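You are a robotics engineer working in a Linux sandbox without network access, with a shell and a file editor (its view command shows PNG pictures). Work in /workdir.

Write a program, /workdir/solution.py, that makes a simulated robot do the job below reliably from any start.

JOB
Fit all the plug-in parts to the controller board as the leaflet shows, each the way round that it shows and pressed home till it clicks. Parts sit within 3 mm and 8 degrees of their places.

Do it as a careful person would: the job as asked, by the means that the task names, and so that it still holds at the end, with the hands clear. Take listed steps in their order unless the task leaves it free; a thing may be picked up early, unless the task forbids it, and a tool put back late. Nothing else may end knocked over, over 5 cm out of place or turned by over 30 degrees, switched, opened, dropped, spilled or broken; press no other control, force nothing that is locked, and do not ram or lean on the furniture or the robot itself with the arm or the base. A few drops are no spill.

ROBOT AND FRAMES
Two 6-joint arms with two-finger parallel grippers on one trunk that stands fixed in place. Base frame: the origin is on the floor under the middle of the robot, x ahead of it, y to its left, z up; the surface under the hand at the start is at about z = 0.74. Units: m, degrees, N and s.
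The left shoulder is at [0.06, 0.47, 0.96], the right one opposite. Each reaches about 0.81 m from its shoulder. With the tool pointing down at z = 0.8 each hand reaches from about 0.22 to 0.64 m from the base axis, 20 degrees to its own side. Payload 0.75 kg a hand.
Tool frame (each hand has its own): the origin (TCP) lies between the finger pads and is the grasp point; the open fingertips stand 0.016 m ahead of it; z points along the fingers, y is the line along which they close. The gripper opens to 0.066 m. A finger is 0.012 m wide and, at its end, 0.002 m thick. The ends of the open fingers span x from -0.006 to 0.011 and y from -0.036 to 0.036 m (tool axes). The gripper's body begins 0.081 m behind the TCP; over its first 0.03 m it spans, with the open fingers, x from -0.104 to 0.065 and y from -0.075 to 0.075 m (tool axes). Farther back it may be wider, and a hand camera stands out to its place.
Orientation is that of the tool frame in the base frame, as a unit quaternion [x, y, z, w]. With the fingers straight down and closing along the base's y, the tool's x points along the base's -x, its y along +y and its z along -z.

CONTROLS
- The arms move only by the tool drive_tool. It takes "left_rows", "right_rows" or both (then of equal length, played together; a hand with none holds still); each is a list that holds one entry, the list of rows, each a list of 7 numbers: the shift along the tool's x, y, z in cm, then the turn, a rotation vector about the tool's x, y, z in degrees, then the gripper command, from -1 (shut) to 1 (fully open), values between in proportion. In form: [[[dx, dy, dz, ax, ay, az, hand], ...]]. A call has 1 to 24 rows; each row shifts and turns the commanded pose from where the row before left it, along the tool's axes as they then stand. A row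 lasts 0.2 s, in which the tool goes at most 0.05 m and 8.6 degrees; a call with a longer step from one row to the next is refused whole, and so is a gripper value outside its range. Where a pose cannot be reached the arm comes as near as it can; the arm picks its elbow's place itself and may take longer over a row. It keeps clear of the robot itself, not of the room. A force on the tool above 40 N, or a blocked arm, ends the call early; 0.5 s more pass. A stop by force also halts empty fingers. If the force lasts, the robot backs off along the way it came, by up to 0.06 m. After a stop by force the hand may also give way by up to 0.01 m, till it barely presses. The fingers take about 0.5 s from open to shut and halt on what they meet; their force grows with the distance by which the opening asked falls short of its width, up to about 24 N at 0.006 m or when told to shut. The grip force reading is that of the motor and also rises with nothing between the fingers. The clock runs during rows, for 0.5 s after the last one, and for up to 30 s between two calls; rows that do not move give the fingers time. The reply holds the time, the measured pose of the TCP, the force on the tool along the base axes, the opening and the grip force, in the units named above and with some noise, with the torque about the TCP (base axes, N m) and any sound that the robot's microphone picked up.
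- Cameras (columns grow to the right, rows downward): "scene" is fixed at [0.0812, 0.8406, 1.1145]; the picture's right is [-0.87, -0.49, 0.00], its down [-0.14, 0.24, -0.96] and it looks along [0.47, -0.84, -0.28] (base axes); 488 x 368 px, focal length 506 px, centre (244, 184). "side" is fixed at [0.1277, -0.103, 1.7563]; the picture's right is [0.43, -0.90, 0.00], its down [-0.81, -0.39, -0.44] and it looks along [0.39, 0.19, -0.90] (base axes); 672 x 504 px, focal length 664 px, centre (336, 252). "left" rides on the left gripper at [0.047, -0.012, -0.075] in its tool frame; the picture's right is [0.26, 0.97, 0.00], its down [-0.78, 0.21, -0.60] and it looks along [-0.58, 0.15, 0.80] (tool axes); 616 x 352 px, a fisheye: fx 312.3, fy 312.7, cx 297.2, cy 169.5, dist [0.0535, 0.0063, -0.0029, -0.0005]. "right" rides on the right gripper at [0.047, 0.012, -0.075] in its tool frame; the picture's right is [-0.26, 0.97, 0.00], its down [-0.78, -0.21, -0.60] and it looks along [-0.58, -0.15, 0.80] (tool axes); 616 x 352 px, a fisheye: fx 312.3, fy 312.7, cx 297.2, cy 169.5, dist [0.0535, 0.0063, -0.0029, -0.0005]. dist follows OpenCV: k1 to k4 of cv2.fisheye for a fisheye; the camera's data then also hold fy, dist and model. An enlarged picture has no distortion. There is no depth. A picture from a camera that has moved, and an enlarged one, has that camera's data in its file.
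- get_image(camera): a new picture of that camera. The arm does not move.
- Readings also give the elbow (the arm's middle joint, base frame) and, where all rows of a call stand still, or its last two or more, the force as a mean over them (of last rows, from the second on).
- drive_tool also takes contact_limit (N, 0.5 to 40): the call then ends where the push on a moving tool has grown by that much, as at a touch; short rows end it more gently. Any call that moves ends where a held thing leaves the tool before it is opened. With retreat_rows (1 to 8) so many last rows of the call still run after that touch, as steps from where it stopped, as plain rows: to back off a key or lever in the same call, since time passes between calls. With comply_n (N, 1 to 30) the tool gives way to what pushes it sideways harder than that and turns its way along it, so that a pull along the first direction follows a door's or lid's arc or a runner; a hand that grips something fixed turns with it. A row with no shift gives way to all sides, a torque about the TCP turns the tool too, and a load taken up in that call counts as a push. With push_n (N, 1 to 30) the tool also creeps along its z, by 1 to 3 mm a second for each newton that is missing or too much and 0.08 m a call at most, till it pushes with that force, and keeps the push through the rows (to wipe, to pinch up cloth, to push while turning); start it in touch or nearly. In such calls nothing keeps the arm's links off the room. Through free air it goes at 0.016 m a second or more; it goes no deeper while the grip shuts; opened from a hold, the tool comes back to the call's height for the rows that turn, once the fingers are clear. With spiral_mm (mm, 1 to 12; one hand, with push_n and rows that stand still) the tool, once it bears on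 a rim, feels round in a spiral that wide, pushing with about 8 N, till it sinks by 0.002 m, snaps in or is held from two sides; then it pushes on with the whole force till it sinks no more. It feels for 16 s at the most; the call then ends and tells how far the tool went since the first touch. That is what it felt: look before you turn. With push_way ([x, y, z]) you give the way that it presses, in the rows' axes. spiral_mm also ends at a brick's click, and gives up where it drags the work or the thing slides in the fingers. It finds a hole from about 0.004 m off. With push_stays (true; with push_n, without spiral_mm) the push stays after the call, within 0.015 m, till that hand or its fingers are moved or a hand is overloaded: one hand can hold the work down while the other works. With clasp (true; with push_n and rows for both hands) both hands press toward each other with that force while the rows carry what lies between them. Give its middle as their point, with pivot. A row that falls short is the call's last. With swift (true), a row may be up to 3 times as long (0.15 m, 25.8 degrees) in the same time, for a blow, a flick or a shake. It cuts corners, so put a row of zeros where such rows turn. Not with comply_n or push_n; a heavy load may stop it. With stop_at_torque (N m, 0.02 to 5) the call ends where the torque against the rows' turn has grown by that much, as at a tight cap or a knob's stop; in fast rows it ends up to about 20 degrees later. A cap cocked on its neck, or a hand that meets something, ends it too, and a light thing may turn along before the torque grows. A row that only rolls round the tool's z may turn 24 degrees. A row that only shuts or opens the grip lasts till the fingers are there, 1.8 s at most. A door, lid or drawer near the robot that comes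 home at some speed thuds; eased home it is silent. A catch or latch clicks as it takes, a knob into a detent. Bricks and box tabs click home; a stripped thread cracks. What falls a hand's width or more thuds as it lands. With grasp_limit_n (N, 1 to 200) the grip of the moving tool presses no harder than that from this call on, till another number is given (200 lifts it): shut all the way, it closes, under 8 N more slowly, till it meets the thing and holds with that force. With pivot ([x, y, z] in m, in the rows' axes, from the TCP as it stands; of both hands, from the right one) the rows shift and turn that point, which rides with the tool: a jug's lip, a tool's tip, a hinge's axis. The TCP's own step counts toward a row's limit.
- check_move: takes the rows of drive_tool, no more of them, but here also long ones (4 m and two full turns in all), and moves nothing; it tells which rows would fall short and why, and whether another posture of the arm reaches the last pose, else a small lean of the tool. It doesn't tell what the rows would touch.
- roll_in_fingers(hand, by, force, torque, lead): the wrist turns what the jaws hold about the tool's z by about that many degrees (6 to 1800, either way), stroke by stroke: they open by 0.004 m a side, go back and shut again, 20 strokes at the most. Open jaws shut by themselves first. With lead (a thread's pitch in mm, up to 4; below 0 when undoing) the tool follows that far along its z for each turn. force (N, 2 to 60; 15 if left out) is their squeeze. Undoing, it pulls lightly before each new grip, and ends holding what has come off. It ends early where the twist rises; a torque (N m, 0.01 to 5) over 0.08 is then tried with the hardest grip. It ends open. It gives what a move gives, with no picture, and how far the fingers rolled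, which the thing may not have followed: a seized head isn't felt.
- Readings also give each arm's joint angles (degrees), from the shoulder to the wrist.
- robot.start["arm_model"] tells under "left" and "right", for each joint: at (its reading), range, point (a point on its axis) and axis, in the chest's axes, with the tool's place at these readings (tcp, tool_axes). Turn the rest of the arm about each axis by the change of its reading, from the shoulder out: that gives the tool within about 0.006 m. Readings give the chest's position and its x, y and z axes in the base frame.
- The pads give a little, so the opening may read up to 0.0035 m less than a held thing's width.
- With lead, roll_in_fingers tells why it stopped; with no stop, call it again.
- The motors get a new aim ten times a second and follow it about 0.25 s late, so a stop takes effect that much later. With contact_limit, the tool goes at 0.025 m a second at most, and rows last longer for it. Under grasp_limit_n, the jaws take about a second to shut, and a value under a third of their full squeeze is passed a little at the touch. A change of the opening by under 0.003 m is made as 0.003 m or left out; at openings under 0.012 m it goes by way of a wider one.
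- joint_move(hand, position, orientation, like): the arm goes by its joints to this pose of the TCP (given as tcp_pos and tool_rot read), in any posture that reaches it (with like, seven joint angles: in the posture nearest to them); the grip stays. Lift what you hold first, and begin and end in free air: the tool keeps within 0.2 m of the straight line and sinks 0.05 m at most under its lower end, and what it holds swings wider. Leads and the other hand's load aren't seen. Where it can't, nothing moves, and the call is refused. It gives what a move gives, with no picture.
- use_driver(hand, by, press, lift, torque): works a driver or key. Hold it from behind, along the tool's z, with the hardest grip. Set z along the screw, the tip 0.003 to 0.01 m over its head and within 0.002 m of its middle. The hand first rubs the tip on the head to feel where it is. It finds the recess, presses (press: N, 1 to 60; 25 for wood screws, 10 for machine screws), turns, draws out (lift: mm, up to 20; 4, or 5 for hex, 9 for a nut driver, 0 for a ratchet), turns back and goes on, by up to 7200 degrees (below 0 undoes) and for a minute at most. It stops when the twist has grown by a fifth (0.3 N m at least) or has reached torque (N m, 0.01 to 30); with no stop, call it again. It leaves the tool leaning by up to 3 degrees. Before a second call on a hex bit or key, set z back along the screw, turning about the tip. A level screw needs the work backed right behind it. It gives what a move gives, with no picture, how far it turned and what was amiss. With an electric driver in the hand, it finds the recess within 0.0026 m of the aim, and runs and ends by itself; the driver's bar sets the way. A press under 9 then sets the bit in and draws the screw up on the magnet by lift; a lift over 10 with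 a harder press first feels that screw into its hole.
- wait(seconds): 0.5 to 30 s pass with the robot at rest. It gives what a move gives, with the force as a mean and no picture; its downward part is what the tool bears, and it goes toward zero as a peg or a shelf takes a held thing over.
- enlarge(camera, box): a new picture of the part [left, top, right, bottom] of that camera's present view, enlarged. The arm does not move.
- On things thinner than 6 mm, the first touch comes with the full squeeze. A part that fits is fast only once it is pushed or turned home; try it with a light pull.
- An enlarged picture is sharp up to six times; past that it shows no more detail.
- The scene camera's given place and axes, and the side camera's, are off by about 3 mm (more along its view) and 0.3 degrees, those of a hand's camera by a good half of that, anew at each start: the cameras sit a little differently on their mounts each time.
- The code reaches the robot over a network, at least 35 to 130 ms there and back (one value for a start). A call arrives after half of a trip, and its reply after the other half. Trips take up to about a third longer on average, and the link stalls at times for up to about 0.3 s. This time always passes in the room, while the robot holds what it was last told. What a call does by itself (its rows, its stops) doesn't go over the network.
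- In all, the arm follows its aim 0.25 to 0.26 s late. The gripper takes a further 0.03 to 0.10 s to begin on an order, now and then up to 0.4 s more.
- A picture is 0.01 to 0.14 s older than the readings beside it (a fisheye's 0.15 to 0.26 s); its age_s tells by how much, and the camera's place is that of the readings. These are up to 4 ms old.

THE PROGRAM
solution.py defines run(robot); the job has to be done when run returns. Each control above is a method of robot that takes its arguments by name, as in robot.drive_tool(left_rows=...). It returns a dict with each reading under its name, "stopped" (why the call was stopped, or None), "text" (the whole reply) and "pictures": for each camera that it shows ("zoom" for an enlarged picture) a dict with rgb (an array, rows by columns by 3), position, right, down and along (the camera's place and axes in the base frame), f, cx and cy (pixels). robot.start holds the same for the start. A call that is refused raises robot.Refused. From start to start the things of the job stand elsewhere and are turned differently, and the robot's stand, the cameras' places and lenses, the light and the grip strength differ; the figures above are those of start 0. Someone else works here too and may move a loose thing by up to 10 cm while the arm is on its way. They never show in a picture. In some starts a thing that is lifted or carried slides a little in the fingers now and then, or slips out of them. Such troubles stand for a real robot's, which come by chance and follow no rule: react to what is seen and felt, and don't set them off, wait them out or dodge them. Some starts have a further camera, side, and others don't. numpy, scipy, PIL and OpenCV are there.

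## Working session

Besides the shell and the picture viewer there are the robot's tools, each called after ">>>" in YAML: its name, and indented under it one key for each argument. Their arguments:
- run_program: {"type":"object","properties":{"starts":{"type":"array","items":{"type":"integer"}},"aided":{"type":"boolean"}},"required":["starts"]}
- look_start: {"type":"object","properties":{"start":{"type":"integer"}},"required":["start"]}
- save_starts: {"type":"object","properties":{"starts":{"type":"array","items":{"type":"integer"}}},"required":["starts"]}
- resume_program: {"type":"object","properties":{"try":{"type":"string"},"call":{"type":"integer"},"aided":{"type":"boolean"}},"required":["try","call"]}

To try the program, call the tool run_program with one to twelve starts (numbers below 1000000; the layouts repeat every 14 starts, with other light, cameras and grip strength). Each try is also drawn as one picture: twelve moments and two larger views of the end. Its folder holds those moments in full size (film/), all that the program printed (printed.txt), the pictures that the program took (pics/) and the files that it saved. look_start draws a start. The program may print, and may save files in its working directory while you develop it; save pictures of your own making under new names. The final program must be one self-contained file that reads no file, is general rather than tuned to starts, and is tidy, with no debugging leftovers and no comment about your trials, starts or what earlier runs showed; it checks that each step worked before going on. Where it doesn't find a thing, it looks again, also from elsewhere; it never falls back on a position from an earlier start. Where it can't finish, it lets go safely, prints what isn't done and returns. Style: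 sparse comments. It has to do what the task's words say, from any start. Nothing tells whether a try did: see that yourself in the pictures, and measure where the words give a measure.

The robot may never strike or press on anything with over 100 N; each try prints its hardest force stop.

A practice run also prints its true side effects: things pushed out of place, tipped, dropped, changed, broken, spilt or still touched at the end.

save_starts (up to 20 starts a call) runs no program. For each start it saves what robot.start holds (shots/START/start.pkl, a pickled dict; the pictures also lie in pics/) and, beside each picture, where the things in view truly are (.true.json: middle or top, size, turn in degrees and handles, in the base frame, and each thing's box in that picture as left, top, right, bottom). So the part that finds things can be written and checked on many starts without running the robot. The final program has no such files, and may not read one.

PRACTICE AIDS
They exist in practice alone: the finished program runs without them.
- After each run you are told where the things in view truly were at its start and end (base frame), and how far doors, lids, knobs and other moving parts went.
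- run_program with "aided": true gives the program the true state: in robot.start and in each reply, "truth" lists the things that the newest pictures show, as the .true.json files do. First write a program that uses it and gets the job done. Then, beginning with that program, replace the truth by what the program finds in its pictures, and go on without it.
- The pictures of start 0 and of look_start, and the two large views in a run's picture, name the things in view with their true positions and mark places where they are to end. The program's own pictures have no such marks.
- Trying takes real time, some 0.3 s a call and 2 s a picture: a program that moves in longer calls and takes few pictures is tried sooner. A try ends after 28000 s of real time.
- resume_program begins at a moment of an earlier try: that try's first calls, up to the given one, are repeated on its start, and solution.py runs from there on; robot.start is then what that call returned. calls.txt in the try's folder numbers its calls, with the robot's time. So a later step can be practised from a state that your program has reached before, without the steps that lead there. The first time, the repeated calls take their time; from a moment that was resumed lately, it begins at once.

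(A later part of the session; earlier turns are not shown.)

```bash
cd /workdir && ls && wc -l src/*.py && cat mk.sh mks.sh && cat src/base.py
```

```text
__pycache__
dev.py
exp
lint.py
mk.sh
mks.sh
mont.py
pics
runs
shots
solution.py
src
start0
sub.py
tmp
   304 src/arm.py
   166 src/base.py
    75 src/hand.py
   520 src/job.py
   104 src/models.py
   315 src/plan.py
   192 src/search.py
   180 src/table.py
   292 src/vision.py
   345 src/work.py
  2493 total
#!/bin/bash
cd /workdir; cat src/base.py src/vision.py src/models.py src/search.py src/hand.py src/arm.py src/plan.py src/table.py src/work.py src/job.py "$@" > /workdir/solution.py && python3 -m py_compile /workdir/solution.py
#!/bin/bash
# mks.sh "[indexes]" [extra]: dev build that fits only these places
cd /workdir; printf "$(cat exp/some.py)\n" "$1" > tmp/some.py; shift; ./mk.sh exp/devlog.py tmp/some.py "$@"
from contextlib import suppress
from functools import cache, cached_property, lru_cache, partial
from itertools import pairwise

import cv2
import numpy as np
from scipy.spatial import KDTree
from scipy.spatial.transform import Rotation

RAD = np.pi / 180
X, Y, Z = np.eye(3)


def unit(v):
    v = np.asarray(v, float)
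    return v / np.linalg.norm(v)


def cross(a, b):
    return np.stack([a[..., 1] * b[..., 2] - a[..., 2] * b[..., 1], a[..., 2] * b[..., 0] - a[..., 0] * b[..., 2],
                     a[..., 0] * b[..., 1] - a[..., 1] * b[..., 0]], -1)


def dot(a, b):
    return np.einsum('...i,...i->...', a, b)


def units(a):
    return a / (np.sqrt(dot(a, a))[..., None] + 1e-12)


def rot(v):
    return cv2.Rodrigues(np.asarray(v, float))[0]


def rotvec(R):
    return Rotation.from_matrix(R[:3, :3]).as_rotvec()


def frame(R=None, p=None):
    R, p = np.eye(3) if R is None else R, np.zeros(3) if p is None else np.asarray(p)
    T = np.zeros(np.broadcast_shapes(R.shape[:-2], p.shape[:-1]) + (4, 4))
    T[..., :3, :3], T[..., :3, 3], T[..., 3, 3] = R, p, 1
    return T


def inv(T):
    R = np.swapaxes(T[..., :3, :3], -1, -2)
    return frame(R, -dot(R, T[..., None, :3, 3]))


def apply(T, pts):
    """Points through a pose; a stack of poses gives a stack of results."""
    pts = np.asarray(pts, float)
    return pts @ np.swapaxes(T[..., :3, :3], -1, -2) + (T[..., None, :3, 3] if pts.ndim > 1 else T[..., :3, 3])


def shifted(T, d):
    return frame(None, d) @ T


def about(k, a):
    """Turns about the axis k, for one angle or an array of them."""
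    R = np.zeros(np.shape(a) + (3, 3))
    i, j = (k + 1) % 3, (k + 2) % 3
    R[..., k, k], R[..., i, i], R[..., j, j], R[..., j, i], R[..., i, j] = 1, np.cos(a), np.cos(a), np.sin(a), -np.sin(a)
    return R


rx, ry, rz = (partial(about, k) for k in range(3))


def ramp(x):
    return np.clip(x, 0, 1)


def combinations(*values):
    return [g.ravel() for g in np.meshgrid(*values, indexing='ij')]


def blend(A, B, t):
    R = A[:3, :3] @ rot(t * rotvec(A[:3, :3].T @ B[:3, :3]))
    return frame(R, A[:3, 3] + t * (B[:3, 3] - A[:3, 3]))


def twist(x, pivot):
    turn = rot(x[3:])
    return frame(turn, pivot + x[:3] - turn @ pivot)


def gap(A, B):
    return np.linalg.norm(A[:3, 3] - B[:3, 3]), np.linalg.norm(rotvec(A[:3, :3].T @ B[:3, :3]))


class Chain:
    """Kinematics of one arm; q is waist, shoulder, elbow, forearm roll, wrist pitch, wrist roll."""
    USED = [0, 1, 3, 4, 5, 6]
    TOOL = ry(np.pi / 2)

    def __init__(self, model, chest):
        pts, axes = np.array(model['point']), np.array(model['axis'])
        mirror = np.sign(axes[0][2])
        self.signs = np.array([mirror, 1, 1, mirror, 1, mirror])
        self.limits = np.array(model['range'])[self.USED] * RAD
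        self.shoulder = pts[1] + chest
        self.stand, self.offset = np.eye(4), np.zeros(6)
        upper = pts[3] - pts[1]
        self.l1 = np.linalg.norm(upper)
        self.l2 = np.linalg.norm(pts[5] - pts[3])
        self.l3 = np.linalg.norm(np.array(model['tcp']) - pts[5])
        self.bend = np.arccos(upper[2] / self.l1) - model['at'][1] * RAD

    def links(self, q):
        a = np.moveaxis(q * self.signs, -1, 0)
        R1 = rz(a[0])
        elbow = self.shoulder + self.l1 * (R1 @ ry(a[1] + self.bend))[..., 2]
        R3 = R1 @ ry(a[1] + a[2] - np.pi / 2)
        wrist = elbow + self.l2 * R3[..., 0]
        R = R3 @ rx(a[3]) @ ry(a[4]) @ rx(a[5]) @ self.TOOL
        return apply(self.stand, elbow), apply(self.stand, wrist), self.stand @ frame(R, wrist + self.l3 * R[..., 2])

    def fk(self, q):
        return self.links(q)[2]

    def solve(self, T):
        """Postures for one tool pose or a stack of them, and the strain of each (inf: out of reach)."""
        T = inv(self.stand) @ T
        w = T[..., :3, 3] - self.l3 * T[..., :3, 2] - self.shoulder
        span = np.linalg.norm(w, axis=-1)
        d = np.clip(span, 0.1, self.l1 + self.l2 - 1e-5)
        waist = np.arctan2(w[..., 1], w[..., 0])
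        drop = np.arctan2(np.hypot(w[..., 0], w[..., 1]), w[..., 2])
        upper = drop - np.arccos((self.l1 ** 2 + d * d - self.l2 ** 2) / (2 * self.l1 * d))
        fore = drop + np.arccos((self.l2 ** 2 + d * d - self.l1 ** 2) / (2 * self.l2 * d))
        M = np.swapaxes(rz(waist) @ ry(fore - np.pi / 2), -1, -2) @ T[..., :3, :3] @ self.TOOL.T
        q = np.stack([waist, upper - self.bend, fore - upper + self.bend, np.arctan2(M[..., 1, 0], -M[..., 2, 0]),
                      np.arccos(np.clip(M[..., 0, 0], -1, 1)), np.arctan2(M[..., 0, 1], M[..., 0, 2])], -1) * self.signs
        slack = np.minimum(q - self.offset - self.limits[:, 0], self.limits[:, 1] - q + self.offset) / RAD
        others = np.delete(slack, 1, -1).min(-1)
        stretch = 1 - (self.l1 + self.l2 - span) / 0.055
        strain = 2 * ramp(stretch) ** 3 + 3 * ramp(1 - slack[..., 1] / 9) ** 2 + 2 * ramp(1 - others / 16) ** 2 + \
            3 * ramp(1 - q[..., 4] / (32 * RAD)) ** 2
        ok = (stretch < 0.955) & (span > 0.2) & (others > 5) & (slack[..., 1] > 0) & (q[..., 4] > 9 * RAD)
        return q, np.where(ok, strain, np.inf)

    def ik(self, T):
        return self.solve(T)[0]

    def axes(self, q):
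        """Each joint's axis, and a point on it."""
        a = q * self.signs
        elbow, wrist, T = self.links(q)
        R1 = rz(a[0])
        R4 = R1 @ ry(a[1] + a[2] - np.pi / 2) @ rx(a[3])
        axes = np.array([Z, R1[:, 1], R1[:, 1], R4[:, 0], R4[:, 1], T[:3, 2]]) * self.signs[:, None]
        return axes, np.array([self.shoulder, self.shoulder, elbow, wrist, wrist, wrist]), T

    def jacobian(self, q):
        axes, points, T = self.axes(q)
        return np.vstack([cross(axes, T[:3, 3] - points).T, axes.T])

    def load(self, q):
        """Rough torque of the arm's own weight on each joint."""
        axes, p, T = self.axes(q)
        masses = ((0.8, 0.3 * p[1] + 0.7 * p[2], 2), (0.75, 0.45 * p[2] + 0.55 * p[3], 3), (0.95, apply(T, [-0.01, 0, -0.115]), 6))
        return sum(m * -9.81 * cross(axes, c - p)[:, 2] * (np.arange(6) < n) for m, c, n in masses)
```

```bash
cd /workdir && cat src/arm.py
```

```text
# ---------------------------------------------------------------- the arms

def camera_pose(pic):
    u, _, v = np.linalg.svd(np.stack([pic['right'], pic['down'], pic['along']], 1))
    return frame(u @ v, pic['position'])


def lever(r):
    """Maps a twist about a point to the twist about the point r away from it."""
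    A = np.eye(6)
    A[:3, 3:] = np.cross(np.eye(3), r).T
    return A


class Setback(Exception):
    """A step did not work out."""


def pointing(azimuth, tilt, roll=0.0):
    """Tool axes that point down, tilted toward the azimuth, with the camera on the low side."""
    return rz(azimuth) @ ry(np.pi - tilt) @ rz(roll)


class Arm:
    """One arm. Joint vectors are true angles; what the motors read lies off by the offset."""
    STIFFNESS = np.array([360, 270, 230, 110, 300, 20.0])

    def __init__(self, robot, name):
        self.robot, self.name = robot, name
        self.chain, self.motors = (Chain(robot.start['arm_model'][name], np.array(robot.start['chest position'])) for _ in range(2))
        self.side, self.offset, self.skew = np.sign(self.chain.shoulder[1]), self.chain.offset, np.eye(4)
        self.grip, self.sounds, self.load, self.adrift = 1.0, [None], np.zeros((0, 3)), False
        self.balance = np.float32([0.97, 1, 1.05])
        self.lag = np.array([[0, 0, .28, 0], [0, .12, .25, .05], [0, .17, .18, .04], [0, .5, .15, 0], [0, .1, .2, 0], [0, 0, .25, 0]]) * RAD
        self.lag_doubt = np.array([np.diag([.1, s, .15, s / 2]) ** 2 for s in (0, .05, .08, .6, .6, .6)]) * RAD ** 2
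        self.read(robot.start)
        self.aim = self.reading.copy()
        self.lens = robot.start['pictures'][name]
        self.mount = inv(self.told) @ camera_pose(self.lens)
        self.eye = self.mount[:3, 3]
        self.home = self.chain.ik(frame(pointing(-0.5 * self.side, 0.0), [0.3, 0.36 * self.side, 0.97]))

    def read(self, reply):
        self.reply = reply
        self.sounds += [sound for sound in ('snap', 'pop') if sound in str(reply.get('heard'))]
        self.reading = np.array(self.value('joint angles'))[Chain.USED] * RAD
        self.told = blend(frame(Rotation.from_quat(self.value('tool_rot')).as_matrix()), self.motors.fk(self.reading), 0.6)
        self.told[:3, 3] = self.value('tcp_pos')
        fine = self.motors.ik(self.told)
        if np.abs(fine - self.reading).max() < RAD:
            self.reading = fine

    def value(self, key):
        return self.reply[self.name + '_' + key]

    @property
    def q(self):
        return self.reading + self.offset

    @property
    def pose(self):
        return self.chain.fk(self.q)

    @property
    def width(self):
        return self.value('gripper_width')

    @property
    def widest(self):
        return max(self.width, 0.033 * (self.grip + 1))

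    @property
    def clicked(self):
        return self.sounds[-1] == 'snap'

    def listen(self):
        self.sounds.append(None)

    def lag_terms(self, q, way, torque=0.0):
        load = self.chain.load(q)
        return np.stack([np.ones(6), load, -way, -way * np.abs(load - torque)], 1)

    def aim_for(self, q, way, torque=0.0):
        """Where the motors must aim for the joints to come to rest at q, having moved that way against that torque."""
        return q - self.offset - dot(self.lag, self.lag_terms(q, way, torque)) + torque / self.STIFFNESS

    def call(self, control, **arguments):
        try:
            return getattr(self.robot, control)(**arguments)
        except self.robot.Refused as refusal:
            raise Setback('%s was refused: %s' % (control, refusal)) from refusal

    def learn_lag(self, way):
        terms = self.lag_terms(self.q, way)
        for j in np.flatnonzero(np.abs(way) > 0.99):
            P, f = self.lag_doubt[j], terms[j]
            gain = P @ f / (f @ P @ f + (0.15 * RAD) ** 2)
            self.lag[j] += gain * np.clip(self.reading[j] - self.aim[j] - self.lag[j] @ f, -RAD, RAD)
            self.lag_doubt[j] = P - np.outer(gain, f @ P) + np.diag([(0.03 * RAD) ** 2, 0, 0, 0])

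    def play(self, aims):
        """Send the motors through these aims, a row each. False if the robot stopped on the way."""
        aims = np.clip(aims, *self.motors.limits.T)
        rows, at = [], self.motors.fk(self.aim)
        for to in self.motors.fk(aims):
            d, a = gap(at, to)
            n = int(max(d / 0.048, a / (8.4 * RAD))) + 1
            for U in [blend(at, to, (i + 1) / n) for i in range(n)]:
                step = inv(at) @ U
                rows.append([*(step[:3, 3] * 100).tolist(), *(rotvec(step) / RAD).tolist(), self.grip])
                at = U
        self.aim = aims[-1]
        for k in range(0, len(rows), 24):
            self.read(self.call('drive_tool', **{self.name + '_rows': [rows[k:k + 24]]}))
            self.adrift |= "robot's body" in self.reply['text']
            if self.reply['stopped']:
                self.aim, self.adrift = self.reading.copy(), True
                return False
        return True

    def jump(self, q):
        """A move by the joints, which also ties the commanded pose to a known one."""
        aim = self.aim_for(q, np.zeros(6))
        T = self.motors.fk(aim)
        self.read(self.call('joint_move', hand=self.name, position=T[:3, 3].tolist(), like=np.insert(aim / RAD, 2, 0).tolist(),
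                            orientation=Rotation.from_matrix(T[:3, :3]).as_quat().tolist()))
        self.adrift = bool(self.reply['stopped'])
        self.aim = self.reading.copy() if self.adrift else aim

    def follow(self, path, rest=1):
        """Go through the postures, a row each, with the aims set ahead by the joints' friction."""
        way, last, run, aims = np.zeros(6), self.q, np.zeros(6), []
        for q in path:
            step = q - last
            moves = np.abs(step) > 0.04 * RAD
            run = np.where(moves, np.where(np.sign(step) == way, run + step, step), run)
            way, last = np.where(moves, np.sign(step), way), np.where(moves, q, last)
            aims.append(self.aim_for(q, way))
        if not self.play(aims + aims[-1:] * rest):
            raise Setback('the %s arm was stopped' % self.name)
        if rest and np.abs(self.q - path[-1]).max() < 1.2 * RAD and self.aim[1] < self.motors.limits[1, 1]:
            self.learn_lag(way * (np.abs(run) > 1.2 * RAD))

    def sweep(self, a, b):
        """Postures between a and b, spaced to suit a row."""
        poses = self.chain.fk(np.linspace(a, b, 7))
        longest = 6 * np.max([gap(A, B) for A, B in pairwise(poses)], 0)
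        n = int(max(longest[0] / 0.04, longest[1] / (7.5 * RAD), np.abs(b - a).max() / (12 * RAD))) + 1
        return list(np.linspace(a, b, n + 1)[1:])

    def straight(self, A, B, step):
        d, a = gap(A, B)
        n = int(max(d / step, a / (6 * RAD))) + 1
        return [self.chain.ik(blend(A, B, (i + 1) / n)) for i in range(n)]

    def line(self, T, step=0.01, rest=1):
        path = self.straight(self.pose, T, step)
        if np.abs(np.diff([self.q] + path, axis=0)).max() > 30 * RAD:
            raise Setback('no straight way for the %s arm' % self.name)
        self.follow(path, rest)

    def settle(self, T, within, tries=4):
        """Correct the fingertips' place until it is that near; gives what is left of the miss."""
        bias = np.zeros(3)
        for k in range(tries + 1):
            miss = apply(self.pose, TIP) - apply(T, TIP)
            if np.linalg.norm(miss) < within or k == tries:
                return np.linalg.norm(miss)
            bias = np.clip(bias - 0.5 * miss * (k > 0), -0.003, 0.003)
            self.follow([self.chain.ik(shifted(T, bias))])

    def bearing(self, point):
        """The ways outward, sideways and up at a point, as rows."""
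        outward = unit((point - self.chain.shoulder) * (X + Y))
        return np.array([outward, np.cross(Z, outward), Z])

    def come_down(self, T, point, bias, slack=1):
        """Come down to T the same way again and again, each time set off against the miss, till the point stands true."""
        ways = self.bearing(point)
        steps = np.array([(0, 2, 3), (0, 2, 6), (0, 0, 6), (0, 0, 4), (0, 0, 2), (0, 0, 0)]) / 1000 @ ways
        for k in range(8):
            self.follow(self.chain.ik(shifted(twist(bias, point) @ T, steps)))
            miss = np.r_[apply(self.pose @ inv(T), point) - point, rotvec(self.pose @ inv(T))]
            note('  down', f1(ways @ miss[:3] * 1e3), 'rot', f1(ways @ miss[3:] / RAD), 'bias', f1(ways @ bias[:3] * 1e3), f1(ways @ bias[3:] / RAD))
            if np.all(np.abs(np.r_[ways @ miss[:3] * 1000, miss[3:] / RAD]) < np.array([0.9, 0.35, 1.5, 1.2, 1.2, 0.7]) * (slack + k / 8)):
                break
            most = np.repeat([0.004, RAD], 3)
            bias[:] = np.clip(bias - miss * np.repeat([max(0.85 ** (2 * k + 1), 0.5), 0.5], 3), -most, most)
        if np.hypot(*miss[:2]) > 0.0025:
            raise Setback('the %s hand does not get there' % self.name)

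    def bear_down(self, T, force, point, heading):
        """Aim so that the tool, held up at T on its way along the heading, pushes straight down on the point."""
        q = self.chain.ik(T)
        J = self.chain.jacobian(q)
        torque = J.T @ np.concatenate([-force * Z, np.cross(point - T[:3, 3], -force * Z)])
        way = np.linalg.lstsq(J, np.r_[heading, 0, 0, 0], rcond=None)[0]
        aim = self.aim_for(q, np.clip(4 * way / np.abs(way).max(), -1, 1), torque)
        return self.play([(self.aim + aim) / 2, aim, aim])

    def ease(self):
        """Take the push off."""
        self.play(np.linspace(self.aim, self.aim_for(self.q, np.zeros(6)), 5)[1:])

    def set_jaws(self, opening):
        self.grip = float(np.clip(opening / 0.033 - 1, -1, 1))

    def work_jaws(self, opening):
        self.set_jaws(opening)
        self.play([self.aim] * 3)

    def look(self, point, radius):
        """An enlarged picture from the hand's camera of what lies round the point."""
        self.read(self.call('wait', seconds=0.5))  # a picture is older than the readings that come with it
        c = apply(inv(self.pose @ self.skew @ self.mount), point)
        aside, lens = np.hypot(c[0], c[1]) + 1e-9, self.lens
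        angle = np.arctan2(aside, c[2])
        size = np.array(lens['rgb'].shape[1::-1])
        half = int(np.clip(lens['f'] * np.arctan(radius / np.linalg.norm(c)), 52, 150))
        centre = np.array([lens['cx'], lens['cy']]) + lens['f'] * angle * (1 + lens['dist'][0] * angle ** 2) * c[:2] / aside
        centre = np.clip(centre, half, size - half).astype(int)
        pic = self.call('enlarge', camera=self.name, box=[*(centre - half).tolist(), *(centre + half).tolist()])['pictures']['zoom']
        mount = frame((inv(self.motors.fk(self.reading)) @ camera_pose(pic))[:3, :3], self.eye)
        view = View(pic['rgb'] * self.balance, pic['f'], pic['cx'] - 0.5, pic['cy'] - 0.5, self.pose @ self.skew @ mount)
        view.arm, view.reading, view.mount = self, self.reading, mount
        return view


class Press:
    """Bears down on a point that rides with the tool, and steers it onto the upright through a goal."""

    def __init__(self, arm, point, goal, bias=0.0):
        self.arm, self.point, self.goal = arm, apply(inv(arm.pose), point), goal
        self.home, self.bias, self.last = shifted(arm.pose, goal - point), bias + np.zeros(3), np.ones(3)
        self.stopped = False

    @property
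    def miss(self):
        return apply(self.arm.pose, self.point) - self.goal

    def off(self, aside=0.0):
        return (self.miss - aside) * (X + Y)

    def step(self, force, aside=0.0, gain=0.4):
        miss, off = self.miss, self.off(aside)
        stuck = np.linalg.norm(miss - self.last) < 0.00015
        self.bias = np.clip(self.bias - gain * off * (1 + stuck * 0.0008 / (np.linalg.norm(off) + 0.0002)), -0.003, 0.003)
        self.last = miss
        T = shifted(self.home, aside + self.bias + max(miss[2] - 0.002, 0) * Z)
        self.stopped = not self.arm.bear_down(T, force, self.goal, -off - 0.002 * Z)
        note('  step', force, 'to', f1(self.radial(aside + 0 * miss)[:2]), 'bias', f1(self.radial(self.bias)[:2]), 'miss', f1(self.radial(self.miss)), 'F', f1(self.radial(self.arm.value('ft_force')) / 1e3), 'rot', f1(rotvec(self.arm.pose @ inv(self.home)) / RAD), 'sh %.1f' % (self.arm.aim[1] / RAD))


class Calibration:
    """Works out the joints' offsets, the cameras' seats and the robot's stand from sightings of the board."""
    ARM = np.concatenate([np.array([1.2, .6, .6, 3, 1.5, 2.5]) * RAD, [.0018] * 3, [.2 * RAD] * 3, [.001] * 3])
    STAND = np.array([.015, .015, .003, .4 * RAD, .4 * RAD, 4 * RAD])
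    NOISE = np.diag([2e-4] * 3 + [.06 * RAD] * 3) ** 2

    def __init__(self, arms, board):
        self.arms, self.board = arms, board
        self.x, self.sightings = np.zeros(36), []
        self.stiff = np.diag(np.concatenate([self.STAND, self.ARM, self.ARM]) ** -2.0)
        self.doubt = np.linalg.inv(self.stiff)

    def terms(self, arm, reading):
        """The tool's pose, and how the unknowns shift the seen board against the true one."""
        k = 6 + 15 * self.arms.index(arm)
        tool, middle = arm.chain.fk(reading + arm.offset), apply(self.board, BOARD.middle)
        J = np.zeros((6, len(self.x)))
        J[:, :6], J[:3, k + 12:k + 15] = np.eye(6), np.eye(3)
        J[:, k:k + 6] = lever(middle - tool[:3, 3]) @ arm.chain.jacobian(reading + arm.offset)
        J[:, k + 6:k + 12] = lever(middle - apply(tool, arm.eye)) @ np.kron(np.eye(2), tool[:3, :3])
        A = lever(middle - tool[:3, 3])
        return tool, J, A @ self.NOISE @ A.T

    def move_board(self, T):
        self.sightings = [(arm, reading, seen @ inv(self.board) @ T, cov) for arm, reading, seen, cov in self.sightings]
        self.board = T

    def spread(self, view):
        _, J, noise = self.terms(view.arm, view.reading)
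        return np.linalg.cholesky(J @ self.doubt @ J.T + 4 * noise)

    def add(self, view, T, covariance):
        self.sightings.append((view.arm, view.reading, view.mount @ inv(view.pose) @ T, covariance))
        for _ in range(3 if len(self.sightings) < 12 else 1):
            H, g = self.stiff.copy(), -self.stiff @ self.x
            for arm, reading, seen, cov in self.sightings[:16] + self.sightings[16:][-40:]:
                tool, J, noise = self.terms(arm, reading)
                U = tool @ arm.skew @ seen
                miss = np.concatenate([apply(U, BOARD.middle) - apply(self.board, BOARD.middle), rotvec(U @ inv(self.board))])
                W = np.linalg.inv(cov + noise)
                if seen is not self.sightings[-1][2]:
                    W = W / max(1, np.sqrt(miss @ W @ miss) / 4)
                H += J.T @ W @ J
                g -= J.T @ W @ miss
            self.doubt = np.linalg.inv(H)
            self.x += self.doubt @ g
            for arm, x in zip(self.arms, self.x[6:].reshape(2, -1)):
                arm.offset[:], arm.skew = x[:6], twist(x[6:12], arm.eye)
                arm.chain.stand = shifted(twist(self.x[:6], apply(self.board, BOARD.middle)), x[12:])
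```

```bash
cd /workdir && cat src/work.py
```

```text
# ---------------------------------------------------------------- getting about and looking

class Missing(Setback):
    """A part is nowhere to be seen."""


def lookalikes(kind, places):
    """Other parts, not yet fitted, of much the same colour."""
    kinds = {p.kind for p in places if not p.filled} - {kind}
    return [k for k in sorted(kinds) if SHAPES[k].paint[0] == SHAPES[kind].paint[0] or {k, kind} <= set(GREY_PARTS) or
            family(k) == family(kind)]


def least_distance(a, b):
    return np.sqrt(np.maximum(dot(a, a)[..., None] + dot(b, b) - 2 * a @ b.T, 0).min((-1, -2)))


def laid_flat(T):
    return frame(rz(np.arctan2(T[1, 0], T[0, 0])), [*apply(T, BOARD.middle)[:2], MAT_TOP + 0.001])


class Workplace:
    def __init__(self, robot):
        self.arms = [Arm(robot, 'left'), Arm(robot, 'right')]
        self.places = leaflet_places()
        self.cal = self.chart = None
        self.heights = Heights(0.81)
        self.mistaken, self.hints, self.bumps = [], [], []
        self.came_last, self.board_lost = self.arms[0], False

    def other(self, arm):
        return self.arms[arm is self.arms[0]]

    def free_arm(self, point):
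        return min(self.arms, key=lambda arm: np.linalg.norm(point - arm.chain.shoulder) + len(arm.load))

    def seat(self, place):
        return self.cal.board @ place.seat

    def fixtures(self, but=None):
        """The board and the parts on it."""
        return [(BOARD, self.cal.board)] + [(SHAPES[p.kind], self.seat(p)) for p in self.places if p.filled and p is not but]

    def hands(self):
        return [(hand_shape(arm.width + 0.0005, arm.side), arm.pose) for arm in self.arms]

    def with_board(self, heights):
        for shape, T in self.fixtures():
            heights.add_shape(shape, T)
        for pts in self.bumps:
            heights.add_block(pts, pts[:, 2].min() + 0.001)
        return heights

    def room_at(self, arm, postures):
        """For each posture, how far the hand and the forearm stay from the things and from the other arm."""
        other = self.other(arm)
        (elbows, wrists, tools), (elbow, wrist, tool) = arm.chain.links(np.array(postures)), other.chain.links(other.q)
        pts = apply(tools, np.concatenate([hand_points(arm.widest, arm.side), arm.load]))
        near, forearms = apply(inv(tool), pts), np.linspace(elbows, wrists, 8, axis=1)
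        limb, hand = np.linspace(elbow, wrist, 8), apply(tool, hand_points(other.width, other.side))
        return np.min([self.heights.room(pts, 8), room_at_fingers(near, other.width) - 0.01, room_at_body(near, other.side) - 0.01,
                       least_distance(pts, limb) - 0.06, least_distance(forearms, hand) - 0.06, least_distance(forearms, limb) - 0.11], 0)

    def travel(self, arm, goal):
        """Through free air to a posture, by the first of several ways that has room."""
        if arm.adrift:
            arm.jump(arm.q)
        lift, self.came_last = np.eye(6)[1] * RAD, arm
        ways = [[], [arm.q - 6 * lift], [goal - 6 * lift]] + [[arm.q - k * lift, goal - k * lift] for k in (5, 10, 18)]
        ways.append([arm.q - 10 * lift, arm.home, goal - 10 * lift])
        ways.append([arm.home, np.r_[arm.home[:3], goal[3:]], goal - np.eye(6)[0] * (goal[0] - arm.home[0]) / 3])
        tried = []
        for via in ways:
            path = [q for a, b in pairwise([arm.q, *via, goal]) for q in arm.sweep(a, b)]
            room = self.room_at(arm, [q for a, b in pairwise([arm.q] + path) for q in (a, (a + b) / 2)] + [goal])
            steps = np.arange(len(room))
            needed = np.minimum(np.minimum(room[0] + 0.003 * steps, room[-1] + 0.003 * steps[::-1]) - 0.002, 0.025)
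            tried.append((np.min(room - needed), path))
            if tried[-1][0] >= 0:
                break
        note('TIGHT', arm.name, max(t[0] for t in tried) * 1e3, 'least', self.room_at(arm, max(tried, key=lambda t: t[0])[1]).min() * 1e3) if max(t[0] for t in tried) < -0.012 else None
        arm.follow(max(tried, key=lambda t: t[0])[1], 2)
        off, turned = gap(arm.pose, arm.chain.fk(goal))
        if off > 0.009 or turned > 2.5 * RAD:
            note('RESYNC', arm.name, off * 1e3, turned / RAD, f1(goal / RAD))
            arm.jump(goal)

    def park(self, arm):
        if np.abs(arm.q - arm.home).max() > 8 * RAD:
            self.travel(arm, arm.home)

    def go_alone(self, arm, T):
        self.park(self.other(arm))
        self.travel(arm, arm.chain.ik(T))

    def take_viewpoint(self, arm, point, distance, ray_cost):
        """Bring the camera to about that distance from the point, on a line of sight that costs little."""
        way = point - arm.chain.shoulder
        angles = range(-80, 81, 20), range(-20, 61, 10), range(-160, 161, 40), (20, 29, 38)
        aside, tilt, roll, off, far = combinations(*(np.array(a) * RAD for a in angles), distance * np.array([1, 1.2, 1.5, 2]))
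        axes, rays = pointing(np.arctan2(way[1], way[0]) + aside, tilt, roll), np.stack([-np.sin(off), 0 * off, np.cos(off)], 1)
        q, cost = arm.chain.solve(frame(axes, point) @ frame(None, -arm.eye * [1, 0, 1] - far[:, None] * rays))
        cost += 4 * np.log(far / distance) + (off / RAD - 29) ** 2 / 500 + 0.15 * np.abs(q - arm.q).max(1) + (tilt / RAD / 90) ** 2
        cost += ray_cost(dot(axes, rays[:, None]))
        arm.set_jaws(0.066)
        order = np.argsort(cost)[:min(np.isfinite(cost).sum(), 1500)]
        for k in range(0, len(order), 60):
            roomy = order[k:k + 60][self.room_at(arm, q[order[k:k + 60]]) > 0.015]
            if len(roomy):
                note('view', arm.name, 'far', far[roomy[0]], 'cost', cost[roomy[0]], 'ray', f1(axes[roomy[0]] @ rays[roomy[0]])) if distance == 0.15 else None
                return self.travel(arm, q[roomy[0]])
        raise Setback('no view of that spot')

    def look_at(self, point, distance, radius, slope=25, turn=0):
        """A picture of the point from about that distance, slope and side."""
        arm = self.free_arm(point)
        way = point - arm.chain.shoulder
        wanted = pointing(np.arctan2(way[1], way[0]) + turn * RAD, slope * RAD)[:, 2]
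        self.park(self.other(arm))
        self.take_viewpoint(arm, point, distance, lambda rays: (np.arccos(np.clip(rays @ wanted, -1, 1)) / (20 * RAD)) ** 2)
        return self.look_past_fingers(arm, point, radius)

    @staticmethod
    def look_past_fingers(arm, point, radius):
        view = arm.look(point, radius)
        view.seen, view.sky = finger_mask(view, arm.pose, arm.width), 1
        return view

    def look_aslant(self, point, turn):
        return [self.look_at(point, 0.16, 0.05, 35, turn + side) for side in (-50, 50)]

    def find_board(self):
        for x, y in ((0.52, 0), (0.5, 0.2), (0.5, -0.2), (0.38, 0), (0.62, 0)):
            point = np.array([x, y, MAT_TOP])
            view = self.look_at(point, 0.36, 0.2)
            T, quality, _, _ = max((fit_pose([view], BOARD, T, loose(0.015, 5), (3, 2, 2, 1, 1, 0), count=500)
                                    for T in board_guesses(view, point)), key=lambda fit: fit[1])
            trace('board', view, [(BOARD, T)], quality)
            if quality > 0.3:
                return laid_flat(T)
        raise Setback('the board was not found')

    def check_board(self, shift=0 * X):
        """Look whether the board has been moved, and follow it if so."""
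        for guess in (lambda: shifted(self.cal.board, shift), self.find_board):
            T = guess()
            view = self.look_at(apply(T, BOARD.middle), 0.22, 0.12)
            parts = [(shape, T @ inv(self.cal.board) @ U) for shape, U in self.fixtures()[1:]]
            T, quality, _, _ = fit_pose([view], BOARD, T, LEVEL, (3, 3, 2, 2, 1, 1, 0), parts, 600)
            trace('check', view, [(BOARD, T)], quality, rel(self.cal.board, T))
            if quality > 0.4:
                break
        off, turned = gap(laid_flat(T), self.cal.board)
        if off > 0.001 or turned > 0.5 * RAD:
            self.cal.move_board(laid_flat(T))
            self.chart.board = self.cal.board
            self.take_stock()
        self.board_lost = False

    def register(self, view, others=()):
        """Tie the picture to the board that it shows, which also improves the arm's calibration. False if it shows too little."""
        fresh = sum(s[0] is view.arm for s in self.cal.sightings) < 4
        T, quality, length, covariance = fit_pose([view], BOARD, self.cal.board, 3 * self.cal.spread(view),
                                                  (4, 4, 3, 3, 2, 2, 1, 1, 0) if fresh else (3, 2, 1, 1, 0), others, 600)
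        note('sight', view.arm.name, quality, int(length), rel(self.cal.board, T))
        off, turned = gap(T, self.cal.board)
        if quality < 0.33 or self.chart and (off > 0.0025 or turned > RAD):
            return False
        self.cal.add(view, T, covariance)
        view.pose = self.cal.board @ inv(T) @ view.pose
        return True

    def tie(self, views, others):
        """Register these pictures, of which some must show the board where it was."""
        if not sum(self.register(view, others) for view in views):
            self.board_lost = True
            raise Setback('the board is not seen where it was')

    def calibrate(self, arm):
        middle = apply(self.cal.board, BOARD.middle)
        way = (middle - arm.chain.shoulder) * [1, 1, 0]
        good = 0
        for aside, tilt, roll, back in ((0, 10, 0, 11), (35, 35, -60, 9), (0, 15, -70, 9), (0, 25, -140, 9), (0, 40, 0, 10), (-35, 35, 60, 9),
                                        (0, 15, 70, 9), (0, 25, 140, 9), (-50, 20, 0, 12), (50, 20, 0, 12), (0, 25, 30, 14), (0, 25, -30, 14)):
            tools = frame(pointing(np.arctan2(way[1], way[0]) + aside * RAD, tilt * RAD, roll * RAD),
                          middle - np.outer(np.arange(8) * 0.015, unit(way))) @ frame(None, [0.03, 0, -back / 100])
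            self.go_alone(arm, tools[np.argmin(arm.chain.solve(tools)[1] + 0.3 * np.arange(8))])
            view = self.look_past_fingers(arm, apply(arm.pose @ arm.mount, [0, -0.015, 0.2]), 0.1)
            arm.balance *= view.cast ** 0.5
            good += self.register(view)
            if good == 8:
                return
        raise Setback('the %s camera does not see the board well' % arm.name)

    def scan(self, point, anew=True, slope=10, turn=0):
        view = self.look_at(point, 0.27, 0.15, slope, turn)
        trace('survey', view, point=point, board=self.cal.board)
        self.chart.add(view, point, 0.2, anew)

    def survey(self, turn=0):
        """Chart all of the table that the arms can reach."""
        self.chart.merit[:], self.mistaken = 0, []
        for k, y in enumerate(np.linspace(0.42, -0.38, 6)):
            for x in (0.32, 0.49, 0.66)[::1 if k % 2 else -1]:
                self.scan(np.array([x, y, MAT_TOP]), False, 25 if turn else 10, turn)

    def take_stock(self):
        self.chart.sort_out()
        self.heights = self.with_board(self.chart.heights())

    def get_bearings(self):
        for arm in self.arms:
            arm.jump(arm.home)
        self.cal = Calibration(self.arms, self.find_board())
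        for arm in self.arms[::-1]:
            self.calibrate(arm)
        self.chart = Chart(self.cal.board)
        self.survey()
        self.chart.lay_out()
        self.take_stock()

    def farthest(self, shifts):
        """How far the farthest sockets would lie from the nearer shoulder, with the board shifted."""
        seats = np.array([self.seat(place)[:3, 3] for place in self.places]) + shifts[:, None]
        far = np.min([np.linalg.norm((seats - arm.chain.shoulder)[..., :2], axis=2) for arm in self.arms], 0)
        return 0.01 * np.log(np.exp(far / 0.01).sum(1))

    def in_the_way(self, shifts):
        """Points on the board's rim as it makes each shift, and which of them come up against a thing."""
        corners = BOARD.size * [(1, 1, 0), (1, -1, 0), (-1, -1, 0), (-1, 1, 0), (1, 1, 0)] / 2
        rim = apply(self.cal.board, np.concatenate([np.linspace(a, b, 50) for a, b in pairwise(corners)]))
        pts, heights = rim + shifts[:, None, None] * np.linspace(0, 1, 5)[:, None, None], self.chart.heights()
        near = np.sum([heights.at(pts, margin) > MAT_TOP + 0.004 for margin in (3, 6, 9, 12)], 0)
        return pts, near > near[:, :1] + 1

    def handle_for(self, shift):
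        """The arm, tool pose and jaws' width to draw the board by: a socket near the line of the pull, pinched along it."""
        way, handles, options = unit(shift) @ self.cal.board[:3, :3], [], []
        for lo, hi in zip(BOARD.lo, BOARD.hi):
            if np.isclose(lo[2], PCB / 1000) and 0.03 < hi[2] < 0.033:
                middle = np.r_[(lo + hi)[:2] / 2, hi[2] - 0.006]
                handles += [(60 * abs(cross(middle, way)[2]) - 6 * middle @ way - 5 * abs(way[k]), k, middle, (hi - lo)[[k, 1 - k]]) for k in (0, 1)]
        for extra, k, middle, (width, length) in sorted(handles, key=lambda h: h[0])[:6]:
            pinch = Pinch(frame(rz(k * np.pi / 2)), 1000 * width, spots_on(1000 * length), (0, 6), extra)
            tools = self.cal.board @ shifted(pinch.tools, middle)
            for arm in self.arms:
                cost = pose_costs(arm, tools, opened(width), self.heights) + arm.chain.solve(shifted(tools, shift))[1] + pinch.weakness(pinch.tools)
                options.append((cost.min(), arm, tools[cost.argmin()], width))
        cost, arm, tool, width = min(options, key=lambda o: o[0])
        note('pull', arm.name, cost, f1(shift * 1e3), 'w', width * 1e3, 'tilt', np.arccos(-tool[2, 2]) / RAD, 'at', f1(apply(inv(self.cal.board) @ tool, TIP) * 1e3))
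        if cost == np.inf:
            raise Setback('no way to take hold of the board')
        return arm, tool, width

    def pull_board(self, shift):
        arm, tool, width = self.handle_for(shift)
        arm.set_jaws(opened(width))
        self.go_alone(arm, shifted(tool, 0.04 * Z))
        arm.line(shifted(tool, 0.014 * Z), 0.008)
        arm.line(shifted(tool, 0.0007 * Z), 0.004)
        if arm.settle(tool, 0.001) > 0.003:
            raise Setback('the fingers did not get to the board')
        goal, lead = shifted(arm.pose, shift), np.zeros(3)
        try:
            arm.work_jaws(0)
            if abs(arm.width - width) > 0.003:
                raise Setback('the fingers did not close on the board')
            for _ in range(5):
                arm.line(shifted(goal, lead), 0.003)
                left = (apply(goal, TIP) - apply(arm.pose, TIP)) * (X + Y)
                note('  pulled', arm.width * 1e3, 'left', f1(left * 1e3), 'F', f1(arm.value('ft_force')))
                if np.linalg.norm(left) < 0.004:
                    break
                lead = np.clip(lead + 0.8 * left, -0.025, 0.025)
        finally:
            arm.ease()
            arm.work_jaws(opened(width))
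        arm.line(shifted(arm.pose, 0.04 * Z), 0.008)
        self.check_board(shift - left)

    def search_board(self, kind, turn=0):
        """Note where on the board such a part may have come to lie."""
        found = []
        for x in (-0.055, 0.055):
            view = self.look_at(apply(self.cal.board, [x, 0, 0.025]), 0.22, 0.11, 10, turn)
            self.register(view, self.fixtures()[1:])
            found += strays(view, kind, self.fixtures())
            trace('strays', view, [], kind, *['%.2f %s' % (s, f1(apply(inv(self.cal.board), p) * 1e3)) for s, p in found], fixtures=[(NAME.get(id(s)), T) for s, T in self.fixtures()])
        for _, point in sorted(found, key=lambda f: -f[0])[:4]:
            if all(np.linalg.norm(point - hint) > 0.015 for hint in self.hints):
                self.hints.append(point)

    def identify(self, views, kind, point, others):
        """A sighting, if the pictures show a part of that kind near the point rather than anything else."""
        floor = self.chart.ground_at(point) if point[2] < MAT_TOP + 0.02 else self.heights.at(point, 8)
        seen = locate(views, kind, point, floor, others)
        rivals = lookalikes(kind, self.places) if seen.evidence > 0 and seen.score < 0.85 else []
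        rival = max((locate(views, k, point, floor, others).evidence for k in rivals), default=0)
        trace('part', views, [(SHAPES[kind], seen.pose)], kind, seen.edges, seen.score, int(seen.evidence), int(rival), point=point, floor=floor)
        if rival > seen.evidence:
            self.mistaken.append((kind, point))
        elif seen.score > 0.5 and seen.evidence > (50 if seen.score > 0.85 else 70 if self.doubts(kind, point) else 100):
            return seen
        return None

    def inspect(self, kind, point, turn, hinted):
        """Look closely at what lies at the point, from three sides."""
        top = self.look_at(point, 0.14, 0.06, 10, turn)
        self.chart.add(top, point, 0.09, True)
        self.take_stock()
        near = [p for _, p in self.chart.spots(kind) if np.linalg.norm(p - point) < (0.012 if hinted else 0.03)]
        if near:
            point = top.ground(top.project(np.r_[near[0][:2], MAT_TOP]), near[0][2])
        elif not hinted:
            trace('gone', top, [], kind)
            return None
        return self.identify(self.look_aslant(point, turn) + [top], kind, point, self.fixtures() + [(self.chart.slab, self.chart.mat)])

    def doubts(self, kind, point):
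        return sum(k == kind and np.linalg.norm(point - p) < 0.018 for k, p in self.mistaken)

    def find(self, kind):
        """A sighting of a loose part of that kind; where it is not, look around, and then everywhere anew."""
        for turn in (0, 70, -70, None):
            for _ in range(10):
                spots = [(signs * 0.5 ** n, p) for signs, p in self.chart.spots(kind) if (n := self.doubts(kind, p)) < 2]
                hinted = bool(self.hints)
                if not hinted and not spots:
                    break
                point = self.hints.pop(0) if hinted else max(spots, key=lambda s: s[0])[1]
                note('spot', kind, f1(point * 1e3), hinted, *['%.2f' % s for s, _ in spots[:6]])
                seen = self.inspect(kind, point, (turn or 0) + 30 * self.doubts(kind, point), hinted)
                if seen:
                    self.hints = []
                    return seen
                self.mistaken.append((kind, point))
                self.scan(point)
                self.take_stock()
            if turn is not None:
                self.survey(turn + 35)
                self.take_stock()
                self.search_board(kind, turn)
        raise Missing('it was not found')
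```

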